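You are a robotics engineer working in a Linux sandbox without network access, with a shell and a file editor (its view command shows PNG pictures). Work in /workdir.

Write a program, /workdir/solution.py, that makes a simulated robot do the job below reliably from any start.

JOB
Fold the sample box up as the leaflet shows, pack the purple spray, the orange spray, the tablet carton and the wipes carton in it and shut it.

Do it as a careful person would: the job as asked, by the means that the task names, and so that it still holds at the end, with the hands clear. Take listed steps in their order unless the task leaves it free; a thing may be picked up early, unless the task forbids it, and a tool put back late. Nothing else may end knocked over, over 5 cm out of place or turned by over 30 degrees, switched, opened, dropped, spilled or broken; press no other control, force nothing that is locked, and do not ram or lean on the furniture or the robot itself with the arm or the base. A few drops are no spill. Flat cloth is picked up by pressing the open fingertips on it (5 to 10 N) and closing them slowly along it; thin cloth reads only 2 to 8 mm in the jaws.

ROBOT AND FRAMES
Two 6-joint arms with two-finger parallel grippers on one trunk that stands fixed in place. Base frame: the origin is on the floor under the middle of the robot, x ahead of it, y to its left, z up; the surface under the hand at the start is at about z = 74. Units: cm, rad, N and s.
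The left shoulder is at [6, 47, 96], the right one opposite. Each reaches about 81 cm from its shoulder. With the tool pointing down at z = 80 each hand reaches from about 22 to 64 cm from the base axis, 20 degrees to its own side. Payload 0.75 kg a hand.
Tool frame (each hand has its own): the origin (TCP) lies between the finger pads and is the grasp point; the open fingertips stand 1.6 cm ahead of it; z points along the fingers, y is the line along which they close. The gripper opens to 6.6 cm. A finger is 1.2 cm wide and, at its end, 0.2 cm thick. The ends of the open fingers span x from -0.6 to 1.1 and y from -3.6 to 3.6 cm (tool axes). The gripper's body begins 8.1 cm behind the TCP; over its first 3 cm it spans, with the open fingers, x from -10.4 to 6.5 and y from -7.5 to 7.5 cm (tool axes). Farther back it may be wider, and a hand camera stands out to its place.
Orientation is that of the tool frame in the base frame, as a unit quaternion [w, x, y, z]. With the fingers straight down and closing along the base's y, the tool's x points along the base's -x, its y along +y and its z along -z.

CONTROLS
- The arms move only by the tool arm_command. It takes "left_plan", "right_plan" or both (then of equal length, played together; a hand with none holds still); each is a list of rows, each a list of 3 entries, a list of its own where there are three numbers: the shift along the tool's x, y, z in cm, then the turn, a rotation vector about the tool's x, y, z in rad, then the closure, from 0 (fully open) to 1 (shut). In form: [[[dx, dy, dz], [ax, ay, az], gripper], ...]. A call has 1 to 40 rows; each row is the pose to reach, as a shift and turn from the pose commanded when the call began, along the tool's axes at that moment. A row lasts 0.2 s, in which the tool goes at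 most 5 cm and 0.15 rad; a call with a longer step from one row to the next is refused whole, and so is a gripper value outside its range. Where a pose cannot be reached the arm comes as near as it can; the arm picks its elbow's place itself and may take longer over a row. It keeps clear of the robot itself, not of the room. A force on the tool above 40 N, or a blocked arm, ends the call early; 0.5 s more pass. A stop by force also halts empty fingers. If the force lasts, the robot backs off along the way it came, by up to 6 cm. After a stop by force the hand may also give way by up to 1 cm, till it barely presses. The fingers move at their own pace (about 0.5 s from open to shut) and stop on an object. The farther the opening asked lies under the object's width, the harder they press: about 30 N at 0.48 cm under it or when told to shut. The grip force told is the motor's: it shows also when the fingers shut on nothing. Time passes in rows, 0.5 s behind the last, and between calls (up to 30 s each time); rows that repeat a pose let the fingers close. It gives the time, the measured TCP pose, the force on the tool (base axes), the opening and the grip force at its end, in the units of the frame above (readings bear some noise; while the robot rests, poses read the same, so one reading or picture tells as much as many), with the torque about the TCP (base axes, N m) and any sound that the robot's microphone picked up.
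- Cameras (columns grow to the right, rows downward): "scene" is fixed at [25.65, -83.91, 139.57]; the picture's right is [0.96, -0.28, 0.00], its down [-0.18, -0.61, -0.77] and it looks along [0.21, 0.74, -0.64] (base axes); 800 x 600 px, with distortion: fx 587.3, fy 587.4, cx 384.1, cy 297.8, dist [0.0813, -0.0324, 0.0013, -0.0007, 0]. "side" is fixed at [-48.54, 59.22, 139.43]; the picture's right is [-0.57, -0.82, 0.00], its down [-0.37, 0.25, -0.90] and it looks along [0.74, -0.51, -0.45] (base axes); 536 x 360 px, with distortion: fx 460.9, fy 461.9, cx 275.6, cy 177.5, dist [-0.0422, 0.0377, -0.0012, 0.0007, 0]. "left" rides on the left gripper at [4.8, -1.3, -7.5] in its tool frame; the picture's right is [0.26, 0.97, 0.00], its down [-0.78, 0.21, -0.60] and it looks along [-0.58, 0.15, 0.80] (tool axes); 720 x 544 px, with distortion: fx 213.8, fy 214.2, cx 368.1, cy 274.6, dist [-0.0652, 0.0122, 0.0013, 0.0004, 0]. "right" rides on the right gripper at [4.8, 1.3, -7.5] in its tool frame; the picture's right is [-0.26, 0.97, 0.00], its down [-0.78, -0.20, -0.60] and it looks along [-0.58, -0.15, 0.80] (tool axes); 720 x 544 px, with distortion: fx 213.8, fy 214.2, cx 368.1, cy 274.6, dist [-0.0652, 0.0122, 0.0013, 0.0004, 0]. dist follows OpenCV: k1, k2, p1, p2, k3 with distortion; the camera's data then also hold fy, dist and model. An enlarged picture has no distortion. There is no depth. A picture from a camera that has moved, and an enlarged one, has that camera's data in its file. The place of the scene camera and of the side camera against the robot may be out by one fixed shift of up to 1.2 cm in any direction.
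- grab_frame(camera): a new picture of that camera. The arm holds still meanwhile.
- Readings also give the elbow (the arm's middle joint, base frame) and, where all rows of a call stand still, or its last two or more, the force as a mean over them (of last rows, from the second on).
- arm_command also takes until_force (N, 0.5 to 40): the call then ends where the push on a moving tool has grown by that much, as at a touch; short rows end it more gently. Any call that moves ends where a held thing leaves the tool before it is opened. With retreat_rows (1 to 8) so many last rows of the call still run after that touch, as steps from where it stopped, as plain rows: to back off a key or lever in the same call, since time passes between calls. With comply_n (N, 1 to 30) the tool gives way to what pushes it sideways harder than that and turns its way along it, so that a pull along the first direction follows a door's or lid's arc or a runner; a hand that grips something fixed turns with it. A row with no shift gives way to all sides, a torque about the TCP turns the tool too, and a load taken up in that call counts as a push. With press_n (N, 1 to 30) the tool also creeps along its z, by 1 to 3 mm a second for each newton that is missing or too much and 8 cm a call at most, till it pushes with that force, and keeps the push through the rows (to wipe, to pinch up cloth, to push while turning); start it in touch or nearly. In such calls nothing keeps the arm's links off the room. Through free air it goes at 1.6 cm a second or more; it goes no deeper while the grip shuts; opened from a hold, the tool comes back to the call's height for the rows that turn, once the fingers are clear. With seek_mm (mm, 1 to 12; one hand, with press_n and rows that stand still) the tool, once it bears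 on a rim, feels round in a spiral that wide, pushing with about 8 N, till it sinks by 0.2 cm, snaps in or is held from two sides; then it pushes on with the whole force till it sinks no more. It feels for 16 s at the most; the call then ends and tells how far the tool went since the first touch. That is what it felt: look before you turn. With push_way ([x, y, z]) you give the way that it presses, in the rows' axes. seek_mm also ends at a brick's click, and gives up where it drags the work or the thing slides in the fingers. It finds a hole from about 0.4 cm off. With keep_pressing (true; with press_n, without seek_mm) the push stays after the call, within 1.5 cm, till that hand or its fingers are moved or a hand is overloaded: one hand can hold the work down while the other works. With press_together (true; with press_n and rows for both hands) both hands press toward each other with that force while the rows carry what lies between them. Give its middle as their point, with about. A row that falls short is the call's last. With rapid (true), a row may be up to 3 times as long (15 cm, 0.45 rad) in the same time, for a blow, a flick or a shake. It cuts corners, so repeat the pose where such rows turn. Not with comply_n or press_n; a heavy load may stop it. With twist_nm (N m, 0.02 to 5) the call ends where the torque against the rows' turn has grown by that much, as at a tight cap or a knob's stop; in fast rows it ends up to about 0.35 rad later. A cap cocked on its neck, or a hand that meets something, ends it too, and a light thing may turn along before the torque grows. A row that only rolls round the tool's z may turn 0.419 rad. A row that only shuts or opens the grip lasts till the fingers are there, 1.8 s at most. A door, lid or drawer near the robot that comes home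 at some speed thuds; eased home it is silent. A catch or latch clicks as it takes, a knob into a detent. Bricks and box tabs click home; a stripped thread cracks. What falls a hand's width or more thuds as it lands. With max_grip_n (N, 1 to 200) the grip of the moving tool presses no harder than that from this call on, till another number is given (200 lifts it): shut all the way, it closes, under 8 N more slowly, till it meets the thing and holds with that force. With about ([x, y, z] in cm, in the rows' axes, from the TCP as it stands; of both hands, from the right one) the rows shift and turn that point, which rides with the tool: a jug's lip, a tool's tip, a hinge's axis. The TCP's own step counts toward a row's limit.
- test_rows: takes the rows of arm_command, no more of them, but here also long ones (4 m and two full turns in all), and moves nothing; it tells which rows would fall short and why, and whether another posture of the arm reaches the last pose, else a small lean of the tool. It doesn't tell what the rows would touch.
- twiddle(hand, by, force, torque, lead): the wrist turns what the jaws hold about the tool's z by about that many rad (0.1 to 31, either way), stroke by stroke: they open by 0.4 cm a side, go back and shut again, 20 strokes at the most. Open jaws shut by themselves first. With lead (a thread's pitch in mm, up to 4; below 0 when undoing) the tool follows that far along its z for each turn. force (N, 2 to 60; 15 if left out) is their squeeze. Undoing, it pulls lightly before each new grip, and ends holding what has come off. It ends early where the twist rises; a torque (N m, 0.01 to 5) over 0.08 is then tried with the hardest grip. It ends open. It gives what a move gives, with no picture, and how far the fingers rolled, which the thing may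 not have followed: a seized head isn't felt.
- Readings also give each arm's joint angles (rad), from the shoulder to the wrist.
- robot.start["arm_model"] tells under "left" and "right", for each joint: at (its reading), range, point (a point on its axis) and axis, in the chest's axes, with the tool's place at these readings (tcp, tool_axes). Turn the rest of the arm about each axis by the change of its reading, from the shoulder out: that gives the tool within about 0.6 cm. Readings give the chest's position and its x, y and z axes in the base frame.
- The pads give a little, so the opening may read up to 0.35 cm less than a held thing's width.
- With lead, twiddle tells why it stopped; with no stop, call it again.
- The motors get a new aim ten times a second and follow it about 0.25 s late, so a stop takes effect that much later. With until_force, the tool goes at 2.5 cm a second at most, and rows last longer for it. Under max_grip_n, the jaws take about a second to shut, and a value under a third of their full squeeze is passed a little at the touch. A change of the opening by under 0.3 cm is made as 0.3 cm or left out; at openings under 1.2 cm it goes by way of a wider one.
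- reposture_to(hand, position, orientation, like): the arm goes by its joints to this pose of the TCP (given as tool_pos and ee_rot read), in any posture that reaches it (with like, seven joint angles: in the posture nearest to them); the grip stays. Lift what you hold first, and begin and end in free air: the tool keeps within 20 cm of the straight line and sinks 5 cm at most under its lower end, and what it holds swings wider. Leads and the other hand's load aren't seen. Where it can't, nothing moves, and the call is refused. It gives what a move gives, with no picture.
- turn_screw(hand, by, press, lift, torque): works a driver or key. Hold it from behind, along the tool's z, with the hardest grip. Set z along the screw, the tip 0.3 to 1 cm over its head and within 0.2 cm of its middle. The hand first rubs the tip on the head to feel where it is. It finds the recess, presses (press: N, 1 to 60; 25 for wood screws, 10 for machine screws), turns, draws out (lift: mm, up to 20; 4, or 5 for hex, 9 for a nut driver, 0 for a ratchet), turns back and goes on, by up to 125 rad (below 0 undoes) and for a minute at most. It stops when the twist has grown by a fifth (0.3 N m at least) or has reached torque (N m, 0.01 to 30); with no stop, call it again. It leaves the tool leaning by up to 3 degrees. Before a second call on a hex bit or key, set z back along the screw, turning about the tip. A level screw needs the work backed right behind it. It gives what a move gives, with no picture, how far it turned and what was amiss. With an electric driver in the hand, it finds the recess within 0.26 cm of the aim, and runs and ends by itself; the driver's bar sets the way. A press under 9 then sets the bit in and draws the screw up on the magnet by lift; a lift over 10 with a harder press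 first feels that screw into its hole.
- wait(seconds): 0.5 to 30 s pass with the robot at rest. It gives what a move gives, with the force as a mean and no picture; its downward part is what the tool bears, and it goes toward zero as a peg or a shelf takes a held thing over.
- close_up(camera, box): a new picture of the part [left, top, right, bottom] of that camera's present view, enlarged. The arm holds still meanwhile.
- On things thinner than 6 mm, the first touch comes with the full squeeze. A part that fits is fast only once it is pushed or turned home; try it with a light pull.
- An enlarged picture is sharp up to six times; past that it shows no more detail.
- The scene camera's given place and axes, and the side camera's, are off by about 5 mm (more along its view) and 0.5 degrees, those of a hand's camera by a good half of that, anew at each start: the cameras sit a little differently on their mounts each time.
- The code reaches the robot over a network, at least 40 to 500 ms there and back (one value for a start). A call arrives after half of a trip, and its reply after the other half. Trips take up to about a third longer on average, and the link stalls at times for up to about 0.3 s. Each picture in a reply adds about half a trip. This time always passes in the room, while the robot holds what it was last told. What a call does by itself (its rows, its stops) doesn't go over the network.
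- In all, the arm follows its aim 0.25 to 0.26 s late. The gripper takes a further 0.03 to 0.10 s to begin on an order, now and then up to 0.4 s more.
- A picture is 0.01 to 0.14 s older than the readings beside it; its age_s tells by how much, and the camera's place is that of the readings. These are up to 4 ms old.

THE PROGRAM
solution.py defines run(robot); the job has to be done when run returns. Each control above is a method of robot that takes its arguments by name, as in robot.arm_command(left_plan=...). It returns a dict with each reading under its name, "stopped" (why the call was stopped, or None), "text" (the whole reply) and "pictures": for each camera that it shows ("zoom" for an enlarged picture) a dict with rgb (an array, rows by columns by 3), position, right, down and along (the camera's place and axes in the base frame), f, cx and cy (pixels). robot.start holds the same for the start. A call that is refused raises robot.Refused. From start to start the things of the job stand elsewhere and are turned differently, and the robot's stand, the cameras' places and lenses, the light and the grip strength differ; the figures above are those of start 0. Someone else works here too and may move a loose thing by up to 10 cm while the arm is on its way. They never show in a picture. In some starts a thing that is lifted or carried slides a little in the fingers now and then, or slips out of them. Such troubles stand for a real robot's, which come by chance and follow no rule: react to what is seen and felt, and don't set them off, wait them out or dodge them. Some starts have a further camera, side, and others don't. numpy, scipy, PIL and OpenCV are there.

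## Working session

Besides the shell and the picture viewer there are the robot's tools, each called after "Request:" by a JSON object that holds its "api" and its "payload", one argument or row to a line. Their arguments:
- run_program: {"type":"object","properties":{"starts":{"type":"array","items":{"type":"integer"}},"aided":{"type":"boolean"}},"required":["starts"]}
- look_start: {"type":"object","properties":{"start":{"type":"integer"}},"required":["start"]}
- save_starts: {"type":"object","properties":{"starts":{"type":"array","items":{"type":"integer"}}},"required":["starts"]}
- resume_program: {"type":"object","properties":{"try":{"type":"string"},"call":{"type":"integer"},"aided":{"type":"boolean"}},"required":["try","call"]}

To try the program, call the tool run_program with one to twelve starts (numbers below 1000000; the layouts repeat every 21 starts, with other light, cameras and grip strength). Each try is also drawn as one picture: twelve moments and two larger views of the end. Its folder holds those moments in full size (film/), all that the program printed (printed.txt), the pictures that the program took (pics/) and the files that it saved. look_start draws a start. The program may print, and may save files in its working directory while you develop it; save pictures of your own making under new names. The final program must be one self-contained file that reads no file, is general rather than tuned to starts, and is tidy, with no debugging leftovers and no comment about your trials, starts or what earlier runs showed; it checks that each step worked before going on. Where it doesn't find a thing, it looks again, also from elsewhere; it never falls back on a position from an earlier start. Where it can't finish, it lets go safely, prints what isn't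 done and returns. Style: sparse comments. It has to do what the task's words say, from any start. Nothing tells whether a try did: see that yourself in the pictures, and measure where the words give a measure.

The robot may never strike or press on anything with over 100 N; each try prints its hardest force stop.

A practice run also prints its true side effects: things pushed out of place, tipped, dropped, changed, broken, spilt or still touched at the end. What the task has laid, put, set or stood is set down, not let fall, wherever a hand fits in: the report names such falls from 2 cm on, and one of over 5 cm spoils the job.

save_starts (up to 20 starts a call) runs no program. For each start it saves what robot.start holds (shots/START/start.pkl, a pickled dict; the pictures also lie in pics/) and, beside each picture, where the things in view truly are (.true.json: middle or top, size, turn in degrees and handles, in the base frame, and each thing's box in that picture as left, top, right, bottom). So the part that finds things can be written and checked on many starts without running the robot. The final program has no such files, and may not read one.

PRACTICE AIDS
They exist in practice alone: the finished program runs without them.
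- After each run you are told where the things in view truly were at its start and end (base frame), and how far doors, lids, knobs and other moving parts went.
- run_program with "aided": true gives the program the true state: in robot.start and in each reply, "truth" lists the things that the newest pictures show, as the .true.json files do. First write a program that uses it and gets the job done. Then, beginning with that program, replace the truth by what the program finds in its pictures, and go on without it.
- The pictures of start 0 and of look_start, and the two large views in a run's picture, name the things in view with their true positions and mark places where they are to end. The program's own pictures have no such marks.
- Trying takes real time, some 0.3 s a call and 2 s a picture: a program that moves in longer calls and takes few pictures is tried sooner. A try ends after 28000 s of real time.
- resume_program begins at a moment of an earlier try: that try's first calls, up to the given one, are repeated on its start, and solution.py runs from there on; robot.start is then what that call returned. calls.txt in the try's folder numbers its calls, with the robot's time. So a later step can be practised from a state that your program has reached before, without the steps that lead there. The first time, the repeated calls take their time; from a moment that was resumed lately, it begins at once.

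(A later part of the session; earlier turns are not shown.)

```bash
cd /workdir && cat src/a_math.py src/b_arm.py src/c_box.py
```

```text
import copy
import functools
import itertools
from collections import namedtuple

import cv2
import numpy as np
from scipy.optimize import least_squares
from scipy.spatial import ConvexHull, cKDTree
from scipy.spatial.transform import Rotation

HANDS = ('left', 'right')
TABLE = 74.0
OPEN = 6.6
EX, EY, UP = np.eye(3)


class Trouble(Exception):
    """A step cannot be done as planned."""


class Stopped(Trouble):
    """A move did not run to its end."""


def unit(v):
    v = np.asarray(v, float)
    return v / np.linalg.norm(v)


def turn(vector):
    return cv2.Rodrigues(np.asarray(vector, float))[0]


def about(axis, degrees):
    return turn(np.asarray(axis, float) * np.radians(degrees))


def rotvec(R):
    return Rotation.from_matrix(R).as_rotvec()


def frame(z, y):
    z = unit(z)
    y = unit(y - z * (y @ z))
    return np.column_stack([np.cross(y, z), y, z])


def sind(a):
    return np.sin(np.radians(a))


def cosd(a):
    return np.cos(np.radians(a))


def wrap(degrees, period=360):
    return (degrees + period / 2) % period - period / 2


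# ---------------------------------------------------------------- arms

Pose = namedtuple('Pose', 'p R w push', defaults=(OPEN, (0, 0, 0)))
PRESSED = 7.5
TIP_Z, TIP_X, TIP_HALF, TIP_THICK, FACE_LEAN = 1.6, 0.25, 0.58, 0.2, 0.1


def tip_pose(point, R, w, side=0, push=(0, 0, 0)):
    """Pose that puts the lowest corner of a fingertip (side -1 or 1; 0: between them) at point."""
    x = TIP_X - TIP_HALF * np.clip(R[2, 0] / 0.05, -1, 1)
    return Pose(point - R @ [x, side * (w / 2 + TIP_THICK), TIP_Z], R, w, push)


def blend(a, b, f):
    return Pose(a.p + (b.p - a.p) * f, a.R @ turn(rotvec(a.R.T @ b.R) * f), a.w + (b.w - a.w) * f,
                np.add(a.push, np.subtract(b.push, a.push) * f))


def angle_between(a, b):
    return np.arccos(np.clip((np.vdot(a.R, b.R) - 1) / 2, -1, 1))


def between(start, way, step, swing):
    """The poses of way with as many put between that no step is longer than step and swing."""
    rows = []
    for goal in way:
        n = max(np.linalg.norm(goal.p - start.p) / step, angle_between(start, goal) / swing,
                np.linalg.norm(np.subtract(goal.push, start.push)) / 5, abs(goal.w - start.w) / 1.5, 1)
        n = int(np.ceil(n - 1e-6))
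        rows += [blend(start, goal, (i + 1) / n) for i in range(n)]
        start = goal
    return rows


class Arm:
    """Kinematics of one arm, its calibration, and what its soft joints have to be told."""
    UPPER, CRANK, FORE, HAND = np.hypot(30, 6), np.arctan2(6, 30), 30.0, 20.0
    LOW = np.array([-3.054, -1.815, 0.035, -3.054, -1.832, -3.054])
    HIGH = np.array([3.054, 1.221, 3.106, 3.054, 2.199, 3.054])
    PLAY = np.array([3.5, 22, 10.5, 3.8, 6.3, 5.0]) / 1000
    STIFF = np.array([200, 200, 420, 100, 150, 20])
    FELT = np.array([0.3, 2.8, 2.1])

    def __init__(self, hand):
        self.hand = hand
        self.side = 1 if hand == 'left' else -1
        self.base = np.array([6.0, 47.0 * self.side, 96.0])
        self.sign = np.array([-self.side, 1, 1, -self.side, 1, -self.side])
        self.calibrate(np.zeros(12))
        self.q = self.goal = self.want = self.told = None
        self.trail = []
        self.lag = np.zeros(6)

    def calibrate(self, errors):
        """errors: joint offsets (rad), shift (cm) and tilt (rad) of the arm's foot."""
        self.offsets, self.shift, self.tilt = errors[:6], errors[6:9], turn(errors[9:12])

    def chain(self, q):
        a = q * self.sign
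        R1 = turn(UP * a[0])
        elbow = self.base + R1 @ [np.sin(a[1] + self.CRANK), 0, np.cos(a[1] + self.CRANK)] * self.UPPER
        R3 = R1 @ turn(EY * (a[1] + a[2]))
        wrist = elbow + R3[:, 2] * self.FORE
        R4 = R3 @ turn(UP * a[3])
        R = R4 @ turn(EY * a[4]) @ turn(UP * a[5])
        axes = np.array([UP, R1[:, 1], R1[:, 1], R3[:, 2], R4[:, 1], R[:, 2]]) * self.sign[:, None]
        return wrist + R[:, 2] * self.HAND, R, axes, np.array([self.base, self.base, elbow, wrist, wrist, wrist])

    def place(self, q):
        """Where the tool truly is at these joint readings."""
        p, R = self.chain(q + self.offsets)[:2]
        return self.base + self.shift + self.tilt @ (p - self.base), self.tilt @ R

    def solve(self, p, R):
        """Joint readings that truly put the tool there (nan out of reach); takes stacks of poses."""
        R = self.tilt.T @ R
        x, y, z = np.moveaxis((p - self.shift - self.base) @ self.tilt - R[..., 2] * self.HAND, -1, 0)
        c = (x * x + y * y + z * z - self.UPPER ** 2 - self.FORE ** 2) / (2 * self.UPPER * self.FORE)
        bend, waist = np.arccos(np.where(np.abs(c) <= 1, c, np.nan)), np.arctan2(y, x)
        rise = np.arctan2(np.hypot(x, y), z) - np.arctan2(self.FORE * np.sin(bend), self.UPPER + self.FORE * c)
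        cw, sw, cf, sf = np.cos(waist), np.sin(waist), np.cos(rise + bend), np.sin(rise + bend)
        forearm = np.stack([cw * cf, sw * cf, -sf, -sw, cw, 0 * cw, cw * sf, sw * sf, cf], -1)
        M = forearm.reshape(x.shape + (3, 3)) @ R
        q = [waist, rise - self.CRANK, bend + self.CRANK, np.arctan2(M[..., 1, 2], M[..., 0, 2]),
             np.arccos(np.clip(M[..., 2, 2], -1, 1)), np.arctan2(M[..., 2, 1], -M[..., 2, 0])]
        return np.stack(q, -1) * self.sign - self.offsets

    def slack(self, q):
        """How far (rad) the joints are from their stops and from a straight wrist."""
        room = np.minimum(np.minimum(q - self.LOW, self.HIGH - q).min(-1), q[..., 4] - 0.3)
        return np.nan_to_num(room, nan=-1.0)

    def sag(self, q):
        _, R, axes, _ = self.chain(q)
        hand = axes @ np.cross(UP, R[:, 2])
        upper, fore = np.sin(q[1] + self.CRANK), np.sin(q[1] + q[2])
        return np.array([0, 21 * upper + 12.5 * fore, 5.5 * fore, 8 * hand[3], 5 * hand[4], 0]) / 1000

    def reading(self, q, ways, push):
        """The force that would be read, friction and all, while the joints move those ways; takes stacks."""
        waist, shoulder, elbow = np.moveaxis(100 * self.FELT * (self.sign * ways)[..., :3], -1, 0)
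        heading, a, b = q[..., 0] * self.sign[0], q[..., 1] + self.CRANK, q[..., 1] + q[..., 2]
        r, z = self.UPPER * np.sin(a) + self.FORE * np.sin(b), self.UPPER * np.cos(a) + self.FORE * np.cos(b)
        size = self.FORE * self.UPPER * np.sin(a - b)
        out, round_ = (elbow * r - shoulder * self.FORE * np.sin(b)) / size, waist / r
        force = [out * np.cos(heading) - round_ * np.sin(heading), out * np.sin(heading) + round_ * np.cos(heading),
                 (elbow * z - shoulder * self.FORE * np.cos(b)) / size]
        return np.linalg.norm(np.stack(force, -1) + push, axis=-1)

    def aim(self, pose):
        """The pose to command next, allowing for sag, friction and the push that is wanted."""
        q = self.solve(pose.p, pose.R)
        if self.slack(q) < 0:
            raise Trouble(f'the {self.hand} arm cannot reach {np.round(pose.p)}')
        p, R, axes, points = self.chain(q)
        give = np.cross(axes, p + R[:, 2] * TIP_Z - points) @ pose.push / 100 / self.STIFF
        sag, play = self.sag(q), self.PLAY.copy()
        play[1] = 0.009 + 0.6 * max(sag[1], 0.012)
        moving = np.abs(q - self.goal) > 0.001
        if np.linalg.norm(pose.push) > PRESSED:
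            # friction fades in a joint that stands still against something
            self.lag = np.clip((q - self.goal) / 0.002, -1, 1)
            moving[:] = True
        else:
            self.lag[moving] = np.sign(q - self.goal)[moving]
        self.goal[moving] = q[moving]
        self.want = pose
        return Pose(*self.chain(self.goal + give - sag + play * self.lag)[:2], pose.w)


class Body:
    """Both arms and the calls that move them."""

    def __init__(self, robot):
        self.robot = robot
        self.arm = {h: Arm(h) for h in HANDS}
        self.clicks, self.load = 0, {}
        self.read(robot.start)

    def read(self, reply):
        self.reply = reply
        self.clicks += sum(line.count('click') for line in reply['text'].splitlines() if line.startswith('heard'))
        for h, arm in self.arm.items():
            arm.q = np.delete(reply[h + '_joint angles'], 2)

    def opening(self, hand):
        return self.reply[hand + '_opening']

    def squeeze(self, hand):
        return self.reply[hand + '_finger_force']

    def pose(self, hand):
        return Pose(*self.arm[hand].place(self.arm[hand].q), self.opening(hand))

    def rezero(self, hand):
        """Command an absolute pose at the arm's present place, since rows count from the last command."""
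        arm = self.arm[hand]
        q = np.clip(arm.q - arm.sag(arm.q), arm.LOW + 0.005, arm.HIGH - 0.005)
        p, R = arm.chain(q)[:2]
        try:
            self.read(self.robot.reposture_to(
                hand=hand, position=p.tolist(), like=np.insert(q, 2, 0).tolist(),
                orientation=np.roll(Rotation.from_matrix(R).as_quat(), 1).tolist()))
        except self.robot.Refused:
            pass
        w = arm.want.w if arm.want else self.opening(hand)
        arm.told, arm.goal, arm.want = Pose(p, R, w), arm.q.copy(), self.pose(hand)._replace(w=w)
        arm.lag = np.clip((q + arm.sag(q) - arm.q) / arm.PLAY, -1, 1)

    def move(self, ways, step=2.0, swing=0.08, **options):
        """Take each hand through its list of poses; one with a load stays shut."""
        ways = {h: [pose._replace(w=0.0) for pose in way] if h in self.load else way for h, way in ways.items()}
        for h in ways:
            if self.arm[h].told is None:
                self.rezero(h)
        rows = {h: between(self.arm[h].want, way + way[-1:] * int(np.linalg.norm(way[-1].push) > PRESSED), step, swing)
                for h, way in ways.items()}
        count = max(map(len, rows.values()))
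        try:
            aims = [{h: self.arm[h].told for h in ways}]
            for i in range(count):
                last, aim = aims[-1], {h: self.arm[h].aim(rows[h][min(i, len(rows[h]) - 1)]) for h in ways}
                n = max(int(max(np.linalg.norm(aim[h].p - last[h].p) / 4.9, angle_between(aim[h], last[h]) / 0.147))
                        for h in ways) + 1
                aims += [{h: blend(last[h], aim[h], (k + 1) / n) for h in ways} for k in range(n)]
            for h in ways:
                self.arm[h].trail += rows[h]
            while len(aims) > 1:
                n = next((i for i, aim in enumerate(aims[1:41]) if max(angle_between(aim[h], aims[0][h]) for h in ways) > 2.6), 40)
                self.send({h: [aim[h] for aim in aims[1:n + 1]] for h in ways}, options)
                aims = aims[n:]
        except Trouble:
            for h in ways:
                self.arm[h].told = None
            raise

    def send(self, aims, options):
        plans = {}
        for h, rows in aims.items():
            told = self.arm[h].told
            plans[h + '_plan'] = [[((a.p - told.p) @ told.R).tolist(), rotvec(told.R.T @ a.R).tolist(),
                                   float(np.clip(1 - a.w / OPEN, 0, 1))] for a in rows]
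        try:
            verdict = self.robot.test_rows(**plans)
            if any('fall short' in key for key in verdict):
                raise Stopped('a move would fall short: ' + verdict['text'])
            self.read(self.robot.arm_command(**plans, **options))
        except self.robot.Refused as why:
            raise Stopped(f'a move was refused: {why}')
        if self.reply['stopped']:
            raise Stopped(f"{self.reply['stopped'].split(' (the readings')[0].split(';')[0]}, of {len(next(iter(aims.values())))} rows")
        for h, rows in aims.items():
            self.arm[h].told = rows[-1]

# ---------------------------------------------------------------- the box and the hand as shapes

CARD = 0.3
Panel = namedtuple('Panel', 'parent hinge out outline')


def box_panels():
    """The blank, laid flat: +y is the front, -y the lid; '+' names the side at +x."""
    def whole(half):
        return half + [(-x, y) for x, y in half[::-1]]

    spec = {
        'floor': (None, (0, 0), (0, 0), whole([(9.65, -8.15), (9.65, 8.15)])),
        'front': ('floor', (0, 8.15), (0, 1), whole([(9.7, 8.15), (9.7, 12.95)])),
        'rim': ('front', (0, 12.95), (0, 1), whole([(9.35, 12.95), (9.3, 13.64)])),
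        'inner': ('rim', (0, 13.64), (0, 1), whole([(9.3, 13.64), (9.0, 18.2), (6.9, 18.2), (6.8, 18.48),
                                                    (3.8, 18.48), (3.67, 18.2)])),
        'back': ('floor', (0, -8.15), (0, -1), whole([(9.7, -8.15), (9.7, -12.98)])),
        'lid': ('back', (0, -12.98), (0, -1), whole([(9.18, -12.98), (9.18, -28.3)])),
        'flap': ('lid', (0, -28.3), (0, -1), whole([(8.65, -28.3), (7.5, -32.25)])),
    }
    paired = {
        'side': ('floor', (9.65, 0), (1, 0), [(9.65, -7.83), (14.42, -7.83), (14.42, 7.83), (9.65, 7.83)]),
        'fore ear': ('side', (12, 7.83), (0, 1), [(9.9, 7.83), (14.2, 7.83), (14.2, 11.7), (13.2, 13.72), (9.9, 13.72)]),
        'rear ear': ('side', (12, -7.83), (0, -1),
                     [(9.9, -7.83), (14.2, -7.83), (14.2, -11.45), (13.2, -13.4), (9.9, -13.4)]),
        'wing': ('lid', (9.18, -22), (1, 0), [(9.18, -13.0), (11.5, -15.3), (13.1, -18), (13.1, -26.1), (9.18, -27.6)]),
    }
    for name, (parent, hinge, out, outline) in paired.items():
        for mark, m in (('+', (1, 1)), ('-', (-1, 1))):
            spec[name + mark] = (parent + mark * (parent == 'side'), np.multiply(hinge, m), np.multiply(out, m),
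                                 np.multiply(outline, m))
    panels = {}
    for name, (parent, hinge, out, outline) in spec.items():
        outline = np.array(outline, float)
        if cv2.contourArea(outline.astype('f4'), True) < 0:
            outline = outline[::-1]
        panels[name] = Panel(parent, np.array([*hinge, CARD / 2]), np.array([*out, 0.0]),
                             np.column_stack([outline, np.full(len(outline), CARD / 2)]))
    return panels


def panel_points(panel):
    corners = panel.outline
    points = [np.linspace(a, b, int(np.linalg.norm(b - a) / 0.5) + 1, endpoint=False)
              for a, b in zip(corners, np.roll(corners, -1, 0))]
    low, high = corners.min(0), corners.max(0)
    inside = [(x, y, CARD / 2) for x in np.arange(low[0] + 1, high[0], 1.2) for y in np.arange(low[1] + 1, high[1], 1.2)
              if cv2.pointPolygonTest(corners[:, :2].astype('f4'), (x, y), False) > 0]
    return np.vstack(points + [np.reshape(inside, (-1, 3))])


PANELS = box_panels()
PANEL_POINTS = {name: panel_points(panel) for name, panel in PANELS.items()}
CREASES = [name for name in PANELS if name != 'floor']


@functools.lru_cache(256)
def panel_frames(angles):
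    """For each panel (R, t) from the flat blank into the box's frame."""
    frames = {'floor': (np.eye(3), np.zeros(3))}
    for name, angle in zip(CREASES, angles):
        panel = PANELS[name]
        R, t = frames[panel.parent]
        fold = about(np.cross(panel.out, UP), angle)
        frames[name] = (R @ fold, R @ (panel.hinge - fold @ panel.hinge) + t)
    return frames


class Box:
    """Where the box stands and how far each crease is folded (degrees)."""

    def __init__(self, x, y, yaw, angles=None):
        self.x, self.y, self.yaw = x, y, yaw
        self.angles = dict(angles or dict.fromkeys(CREASES, 0.0))

    @property
    def origin(self):
        return np.array([self.x, self.y, TABLE])

    @property
    def R(self):
        return about(UP, self.yaw)

    def world(self, points):
        return np.asarray(points) @ self.R.T + self.origin

    def local(self, points):
        return (np.asarray(points) - self.origin) @ self.R

    def poses(self, poses):
        R = self.R
        return [Pose(R @ a.p + self.origin, R @ a.R, a.w, R @ a.push) for a in poses]

    def local_pose(self, pose):
        return Pose(self.local(pose.p), self.R.T @ pose.R, pose.w, np.dot(pose.push, self.R))

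    def folded(self, change):
        return Box(self.x, self.y, self.yaw, {**self.angles, **change})

    def stepped(self, step):
        """The box moved by step: x, y, yaw and then the folds."""
        angles = {name: self.angles[name] + more for name, more in zip(CREASES, step[3:])}
        return Box(self.x + step[0], self.y + step[1], self.yaw + step[2], {**self.angles, **angles})

    def frames(self):
        return panel_frames(tuple(self.angles[name] for name in CREASES))

    def at(self, name, flat):
        R, t = self.frames[name]
        return np.asarray(flat) @ R.T + t

    def points(self, names=PANELS):
        return np.vstack([self.at(name, PANEL_POINTS[name]) for name in names])

    def top(self):
        return self.points()[:, 2].max()


def block(xs, ys, zs):
    return np.array(list(itertools.product(xs, ys, zs)), float)


FINGER = np.vstack([block((TIP_X - TIP_HALF, TIP_X + TIP_HALF), (0, TIP_THICK), (TIP_Z,)),
                    block((-2.6, 2.4), (0.55, 2.45), (-3.8,)), block((-2.95, 2.85), (0.7, 2.7), (-5.3,)),
                    block((-2.0, 2.0), (0.9, 2.8), (-7.8,))])
HOUSING = [block((-1.9, 1.9), (-7.6, 7.6), (-7.7, -10.3)), block((-3.4, 3.4), (-7.6, 7.6), (-9.8, -10.3)),
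           block((1.8, 6.5), (-2.7, 2.7), (-7.3, -9.9)), block((-4.2, 3.2), (-3.6, 3.6), (-9.0, -23.0)),
           np.vstack([block((-10.2,), (-2.4, 2.4), (-9.8,)), block((-11.4,), (-2.4, 2.4), (-12.2,)),
                      block((-7.4, -4.0), (-2.4, 2.4), (-14.2,)), block((-4.0,), (-2.4, 2.4), (-11.5,))])]
FINGER_FACES = ConvexHull(FINGER).equations
HOUSING_FACES = [ConvexHull(part).equations for part in HOUSING]
HOUSING_POINTS = np.vstack(HOUSING)
HOUSING_CLOUD = np.unique([(a + b) / 2 for part in HOUSING for a in part for b in part], axis=0)


def finger_corners(w):
    one = FINGER + [0, w / 2, 0]
    return np.vstack([one, one * [1, -1, 1]])


def finger_gap(pose, points):
    """About how far the nearest of the points is from the fingers (below 0: inside)."""
    local = (points - pose.p) @ pose.R
    local[:, 1] = np.abs(local[:, 1]) - pose.w / 2
    return (local @ FINGER_FACES[:, :3].T + FINGER_FACES[:, 3]).max(1).min(initial=99)


def housing_gap(pose, points):
    local = (points - pose.p) @ pose.R
    local = local[(local[:, 2] < -2) & (np.abs(local[:, :2]) < 16).all(1)]
    return min((local @ faces[:, :3].T + faces[:, 3]).max(1).min(initial=99) for faces in HOUSING_FACES)


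def hands_gap(a, b):
    """About how far two hands are from each other."""
    gaps = []
    for one, other in ((a, b), (b, a)):
        points = np.vstack([finger_corners(one.w), HOUSING_CLOUD]) @ one.R.T + one.p
        gaps += [housing_gap(other, points), finger_gap(other, points)]
    return min(gaps)
```

```bash
cd /workdir && cat src/d_view.py src/e_goods.py
```

```text
# ---------------------------------------------------------------- fitting shapes to pictures

BROWN, DARK, COARSE = 0.12, 0.42, 4
OFFSETS = np.arange(-12, 12.1, 0.75)
Edges = namedtuple('Edges', 'panel point way beside face crease')


def box_edges():
    """Points on both faces along the blank's cut edges and creases."""
    found = []
    for index, (name, panel) in enumerate(PANELS.items()):
        children = [child for child in PANELS.values() if child.parent == name]
        for a, b in zip(panel.outline, np.roll(panel.outline, -1, 0)):
            middle, count = (a + b) / 2, int(np.linalg.norm(b - a) / 0.55)
            if count < 3 or any(abs((middle - child.hinge) @ child.out) < 0.01 for child in children):
                continue
            crease = abs((middle - panel.hinge) @ panel.out) < 0.01
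            found += [(index, point + UP * face * CARD / 2, unit(b - a), np.cross(unit(b - a), UP), face, crease)
                      for point in np.linspace(a, b, count + 1)[1:-1] for face in (-1, 1)]
    return Edges(*map(np.array, zip(*found)))


def carries(crease, name):
    return name is not None and (name == crease or carries(crease, PANELS[name].parent))


EDGES = box_edges()
PARENTS = np.array([list(PANELS).index(panel.parent or 'floor') for panel in PANELS.values()])
CARRIED = np.array([[carries(crease, name) for crease in CREASES] for name in PANELS])
OUTLINES = {name: np.vstack([np.linspace(a, b, int(np.linalg.norm(b - a) / 4) + 1, endpoint=False)
                             for a, b in zip(panel.outline, np.roll(panel.outline, -1, 0))])
            for name, panel in PANELS.items()}
BORDERS = {name: ConvexHull(panel.outline[:, :2]).equations for name, panel in PANELS.items()}


def white_of(picture):
    rgb = picture['rgb'][::4, ::4].reshape(-1, 3).astype('f4')
    return np.median(rgb[rgb.sum(1) > np.percentile(rgb.sum(1), 85)], axis=0)


def camera_axes(picture):
    u, _, v = np.linalg.svd(np.column_stack([picture[axis] for axis in ('right', 'down', 'along')]))
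    return u @ v


class View:
    """A picture without its distortion and colour cast, and the place that it was taken from."""

    def __init__(self, picture, white, R, t, robot_parts=()):
        self.R, self.t, self.slack, self.shades = R, t, (0.15, 0.003), None
        self.f, self.c = np.array([picture['f'], picture.get('fy', picture['f'])]), np.array([picture['cx'], picture['cy']])
        K = np.array([[self.f[0], 0, self.c[0]], [0, self.f[1], self.c[1]], [0, 0, 1]])
        rgb = cv2.undistort(np.ascontiguousarray(picture['rgb']), K, np.array(picture.get('dist', [0.0] * 5)))
        rgb = cv2.GaussianBlur(rgb.astype('f4'), (0, 0), 0.7) / white
        self.rgb = rgb / max(np.percentile(rgb[::8, ::8].mean(2), 93), 0.5)
        light, brown = self.rgb.mean(2), self.rgb[..., 0] - self.rgb[..., 2]
        robot, grey = np.zeros(light.shape, 'u1'), np.ptp(self.rgb, axis=2) < BROWN
        for part in robot_parts:
            if ((part - t) @ R[:, 2]).max() > 3:
                cv2.fillConvexPoly(robot, cv2.convexHull(self.pixels(part).astype('i4')), 1)
        robot = cv2.morphologyEx(cv2.dilate(robot, np.ones((13, 13))) & (light < 0.62) & grey, cv2.MORPH_OPEN, np.ones((4, 4)))
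        self.free = cv2.erode(1 - robot.astype('f4'), np.ones((9, 9)), borderValue=0)
        self.lit = self.free * ((light > DARK) | (brown > BROWN))
        self.near_card = self.free * cv2.dilate((brown > BROWN).astype('f4'), np.ones((7, 7)))
        self.features = np.dstack([np.log(light + 0.1), 1.5 * brown])
        self.card = self.shrunk(np.clip((brown - BROWN) / 0.06, -1, 1) * self.lit)

    @staticmethod
    def shrunk(image):
        return cv2.resize(image.astype('f4'), None, fx=1 / COARSE, fy=1 / COARSE, interpolation=cv2.INTER_AREA)

    def pixels(self, points):
        v = (points - self.t) @ self.R
        return np.clip(v[..., :2] / np.maximum(v[..., 2:], 0.5) * self.f + self.c, -9000, 9000)

    @staticmethod
    def sample(image, pixels):
        return cv2.remap(image, np.atleast_3d(pixels).astype('f4'), None, cv2.INTER_LINEAR)

    def silhouette(self, polygons):
        mask = np.zeros(self.card.shape, 'u1')
        corners = (((self.pixels(np.vstack(polygons)) + 0.5) / COARSE - 0.5) * 16).astype('i4')
        for polygon in np.split(corners, np.cumsum([len(polygon) for polygon in polygons])[:-1]):
            cv2.fillPoly(mask, [polygon], 1, shift=4)
        return mask > 0

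    def cover(self, box):
        """How many more pixels of card than of other things lie within the box's silhouette."""
        return self.card[self.silhouette([box.world(box.at(name, OUTLINES[name])) for name in PANELS])].sum() * COARSE ** 2

    def visible(self, box):
        """(indices, points, directions) of the edge points that face the camera and are not hidden."""
        turns, shifts = map(np.array, zip(*(box.frames[name] for name in PANELS)))
        angles, eye = np.array([0] + [box.angles[name] for name in CREASES])[EDGES.panel], box.local(self.t)
        mitre = EDGES.crease * np.tan(np.radians(np.minimum(angles, 110)) / 2) * np.where(EDGES.face > 0, -CARD / 2, CARD / 4)
        R = turns[EDGES.panel]
        points = np.einsum('nij,nj->ni', R, EDGES.point + EDGES.beside * mitre[:, None]) + shifts[EDGES.panel]
        rays = eye - points
        rays, far = rays / np.linalg.norm(rays, axis=1)[:, None], np.linalg.norm(rays, axis=1)
        first = (R[:, :, 2] * rays).sum(1) * EDGES.face
        second = np.where(EDGES.crease, (turns[PARENTS[EDGES.panel], :, 2] * rays).sum(1) * EDGES.face,
                          np.einsum('nij,nj,ni->n', R, EDGES.beside, rays))
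        facing = np.where(EDGES.crease & (EDGES.face > 0), np.minimum(first, second), np.maximum(first, second))
        seen = (facing > 0.05) & ~(EDGES.crease & (angles < 20)) & ((box.world(points) - self.t) @ self.R[:, 2] > 4)
        seen &= self.sample(self.free, self.pixels(box.world(points))[None])[0] > 0.5
        which = np.flatnonzero(seen)
        for index, name in enumerate(PANELS):
            start, way = (points[which] - shifts[index]) @ turns[index], rays[which] @ turns[index]
            length = (CARD / 2 - start[:, 2]) / (way[:, 2] + 1e-9)
            outside = ((start + way * length[:, None])[:, :2] @ BORDERS[name][:, :2].T + BORDERS[name][:, 2]).max(1)
            which = which[(outside > 0.1) | (length < 0.1) | (length > far[which]) | (EDGES.panel[which] == index)]
        return which, box.world(points[which]), np.einsum('nij,nj->ni', R[which], EDGES.way[which]) @ box.R.T

    def profiles(self, points, ways, offsets=OFFSETS):
        """How sharply the picture changes across each edge, and how many pixels the edge moves when its point does."""
        line = np.cross(points - self.t, ways) @ self.R
        line /= np.linalg.norm(line[:, :2], axis=1)[:, None] + 1e-9
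        across, pixels = line[:, None, :2], self.pixels(points)[:, None] + offsets[:, None] * line[:, None, :2]
        along = across[..., ::-1] * [1.2, -1.2]
        change = sum(self.sample(self.features, pixels + along * k + across * d) * d for k in (-1, 1) for d in (-0.9, 0.9))
        change = (change ** 2).sum(2)
        return (change / (change + 0.12 ** 2) * self.sample(self.near_card, pixels),
                line @ self.R.T * (self.f[0] / ((points - self.t) @ self.R[:, 2]))[:, None])

    def contour(self, box):
        """(panel, length in pixels, how sharp it is in the picture) for each piece of edge that is lit and in view."""
        which, points, ways = self.visible(box)
        if not len(which):
            return np.zeros((3, 0), int)
        lit = self.sample(cv2.blur(self.lit, (7, 7)), self.pixels(points)[None])[0] > 0.1
        length = np.linalg.norm(self.pixels(points + ways * 0.55) - self.pixels(points), axis=1)
        return EDGES.panel[which], np.minimum(length, 8) * lit, self.profiles(points, ways, np.array([-1.0, 0, 1]))[0].mean(1)

    def agreement(self, box):
        _, length, sharp = self.contour(box)
        return length @ (sharp - 0.35) + self.cover(box) / 8

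    def move(self, shift, spin):
        self.t, self.R = self.t + shift, turn(spin) @ self.R


def climb(score, start, steps, halvings=4):
    """The values near start with the highest score."""
    values, best = np.array(start, float), score(start)
    for size in 0.5 ** np.arange(halvings + 1):
        better = True
        while better:
            better = False
            for step in np.vstack([steps, np.negative(steps)]) * size:
                while (value := score(values + step)) > best:
                    values, best, better = values + step, value, True
    return values, best


def priors(views, spread):
    return 1 / np.concatenate([spread] + [np.repeat(view.slack, 3) for view in views]) ** 2


def adjust(views, box, spread, widths=((5, 3.5), (2.5, 1.8), (1.3, 1.0))):
    """Bring the box's edges onto those in the pictures, each camera giving way by its slack (cm, rad).

    spread tells how unsure x, y, yaw and the folds are. Returns the box and what the pictures tell (an inverse covariance).
    """
    prior = priors(views, spread)
    total, size = np.zeros(len(prior)), len(spread)
    for stage in widths:
        axes, hinges = np.transpose([(box.R @ box.frames[name][0] @ np.cross(PANELS[name].out, UP),
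                                      box.world(box.at(name, PANELS[name].hinge))) for name in CREASES], (1, 0, 2))
        J, sharp, weight = np.zeros((0, len(prior))), np.zeros((0, len(OFFSETS))), np.zeros(0)
        for k, view in enumerate(views):
            which, points, ways = view.visible(box)
            if not len(which):
                continue
            profiles, pull = view.profiles(points, ways)
            rows = np.zeros((len(which), len(prior)))
            rows[:, :2], rows[:, 2] = pull[:, :2], np.radians(np.cross(points - box.origin, pull)[:, 2])
            rows[:, 3:size] = np.radians((np.cross(points[:, None] - hinges, pull[:, None]) * axes).sum(2)) * CARRIED[EDGES.panel[which]]
            rows[:, size + 6 * k:size + 6 * k + 6] = -np.hstack([pull, np.cross(points - view.t, pull)])
            J, sharp = np.vstack([J, rows]), np.vstack([sharp, profiles ** 2])
            weight = np.append(weight, 0.15 / (0.5 ** 2 + 0.06 ** 2 * (pull ** 2).sum(1)))
        step = np.zeros(len(prior))
        for width in np.repeat(stage, 5):
            near = sharp * np.exp(-0.5 * ((OFFSETS - (J @ step)[:, None]) / width) ** 2)
            mass = near.sum(1) + 1e-9
            trust = weight * mass / (mass + 0.8)
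            known = J.T @ (J * trust[:, None])
            step = np.linalg.solve(known + np.diag(prior), J.T @ (trust * (near @ OFFSETS) / mass) - prior * total)
        total += step
        box = box.stepped(step[:size])
        for view, change in zip(views, step[size:].reshape(-1, 6)):
            view.move(change[:3], change[3:])
    return box, known


# ---------------------------------------------------------------- the goods

Kind = namedtuple('Kind', 'name colour size grasp squeeze')
KINDS = [Kind('purple spray', 'purple', (11.6, 3.1, 3.1), -2.0, 14), Kind('orange spray', 'orange', (11.6, 3.1, 3.1), -2.0, 14),
         Kind('tablet carton', 'green', (6.0, 4.0, 2.2), 0.0, 8), Kind('wipes carton', 'blue', (6.0, 4.5, 2.0), 0.0, 8)]
# log(red / green) and log(blue / green)
PALETTE = {'white': (0, 0), 'card': (0.18, -0.22), 'wall': (-0.17, 0.08), 'teal': (-0.6, 0.04), 'yellow': (0.04, -0.4),
           'orange': (0.4, -0.48), 'purple': (0.1, 0.28), 'green': (-0.36, -0.2), 'blue': (-0.34, 0.34)}
SHADE = {name: index + 1 for index, name in enumerate(PALETTE)}
BLURRED = [('blue', 'wall'), ('green', 'wall'), ('green', 'teal'), ('orange', 'yellow'), ('yellow', 'orange'), ('white', 'wall')]
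WORTH = np.pad([[(1.5 if drawn == seen else 0 if (drawn, seen) in BLURRED else -0.6) * (0.4 if drawn == 'white' else 1)
                 for seen in PALETTE] for drawn in PALETTE], (1, 0))


def rod(start, end, radius, count=2):
    return np.array([(x, radius * cosd(a), 1.55 + radius * sind(a)) for x in np.linspace(start, end, count) for a in range(0, 360, 30)])


@functools.cache
def parts_of(kind):
    """(corners, shade) of the convex parts that show; x runs along the thing from its middle, z up from its underside."""
    length, width, height = kind.size
    if width == height:
        cuts, shades = (-5.7, -3.8, -3.55, -1.5, -0.6, 0.35), ('yellow', kind.colour, 'white', kind.colour, 'yellow')
        return [(rod(a, b, 1.3 if shade == 'yellow' else 1.5), SHADE[shade]) for a, b, shade in zip(cuts, cuts[1:], shades)] + [
            (rod(1.2, 5.4, 0.8), SHADE['purple'] * (kind.colour == 'purple'))]
    return [(block((-length / 2, length / 2), (-width / 2, width / 2), (0, height)), SHADE[kind.colour]),
            (block((-2.5, 2.5), (-0.35 * width, 0.35 * width), (height,)), SHADE['white'])]


@functools.cache
def cloud_of(kind):
    length, width, height = kind.size
    if width == height:
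        return np.vstack([rod(-5.8, 0.6, 1.55, 10), rod(1.2, 5.8, 1.05, 7)])
    return block(np.linspace(-length, length, 11) / 2, np.linspace(-width, width, 8) / 2, (0, height / 2, height))


class Item(namedtuple('Item', 'kind x y yaw')):
    """One of the goods where it lies: on the table, the rest or the box's floor, which are all within 3 mm of BASE."""
    BASE = TABLE + CARD

    @property
    def round(self):
        return self.kind.size[1] == self.kind.size[2]

    @property
    def origin(self):
        return np.array([self.x, self.y, self.BASE])

    def world(self, points):
        return np.asarray(points) @ about(UP, self.yaw).T + self.origin

    def points(self):
        return self.world(cloud_of(self.kind))

    def ground(self):
        """The item and, under a spray, its part of the rest."""
        return np.vstack([self.points(), self.world(block(range(-6, 7), (-3.3, -2, 2, 3.3)[:4 * self.round], (0.3,)).reshape(-1, 3))])

    def grasp(self, flip, lean, along, wider, roll=0, height=0.85):
        R = about(UP, self.yaw) @ about(EX, roll) @ about(EY, lean) @ frame(-UP, EY * flip)
        return standing(self.world([self.kind.grasp + along, 0, height]), R, min(self.kind.size[1] + wider, OPEN))


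def shades_of(view):
    """For each pixel the nearest colour of the palette; 0 where it is dark or hidden."""
    if view.shades is None:
        red, green, blue = np.moveaxis(np.log(view.rgb + 0.1), 2, 0)
        nearest = np.argmin([(red - green - a) ** 2 + (blue - green - b) ** 2 for a, b in PALETTE.values()], axis=0) + 1
        view.shades = (nearest * (view.free > 0.5) * (view.rgb.max(2) > np.where(nearest > SHADE['teal'], 0.22, DARK))).astype('u1')
    return view.shades


def likeness(view, item):
    """The areas (cm2) of the item that the picture bears out less those that it belies, and both together."""
    shades, depth = shades_of(view), (item.origin - view.t) @ view.R[:, 2]
    parts = sorted(((item.world(corners), shade) for corners, shade in parts_of(item.kind)),
                   key=lambda part: -np.linalg.norm(part[0].mean(0) - view.t))
    outlines = [view.pixels(corners) for corners, _ in parts]
    (left, top), (right, bottom) = np.clip([np.vstack(outlines).min(0), np.vstack(outlines).max(0) + 2], 0, shades.shape[::-1]).astype(int)
    if depth < 6 or left == right or top == bottom:
        return np.zeros(2)
    drawn = np.zeros((bottom - top, right - left), 'u1')
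    for outline, (_, shade) in zip(outlines, parts):
        cv2.fillConvexPoly(drawn, cv2.convexHull(((outline - [left, top]) * 16).astype('i4')), shade, shift=4)
    worth = WORTH[drawn, shades[top:bottom, left:right]]
    return np.array([worth.sum(), np.abs(worth).sum()]) * (depth / view.f[0]) ** 2 * depth / np.linalg.norm(item.origin - view.t)


def spot(views, kind):
    """The thing of that kind where the pictures show it, or None."""
    def score(place):
        return sum(max(likeness(view, Item(kind, *place))[0], -2) for view in views)

    seeds = []
    for view in views:
        _, _, stats, middles = cv2.connectedComponentsWithStats((shades_of(view) == SHADE[kind.colour]).astype('u1'))
        for index in 1 + np.argsort(-stats[1:, cv2.CC_STAT_AREA])[:6]:
            ray = view.R @ [*(middles[index] - view.c) / view.f, 1]
            x, y, _ = view.t + ray * (TABLE + 2 - view.t[2]) / min(ray[2], -0.01)
            if stats[index, cv2.CC_STAT_AREA] > 8 and 12 < x < 90 and abs(y) < 50:
                seeds.append((x, y))
    if not seeds:
        return None
    behind = 1.0 if kind.grasp else 0.0
    found = [climb(score, max(((x + behind * cosd(yaw), y + behind * sind(yaw), yaw) for x, y in seeds), key=score),
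                   np.diag([1.0, 1.0, 12]), 2) for yaw in range(0, 360, 30)]
    item = Item(kind, *climb(score, max(found, key=lambda entry: entry[1])[0], np.diag([0.2, 0.2, 3]), 2)[0])
    return item if any(good > 6 and good > 0.5 * both for good, both in (likeness(view, item) for view in views)) else None
```

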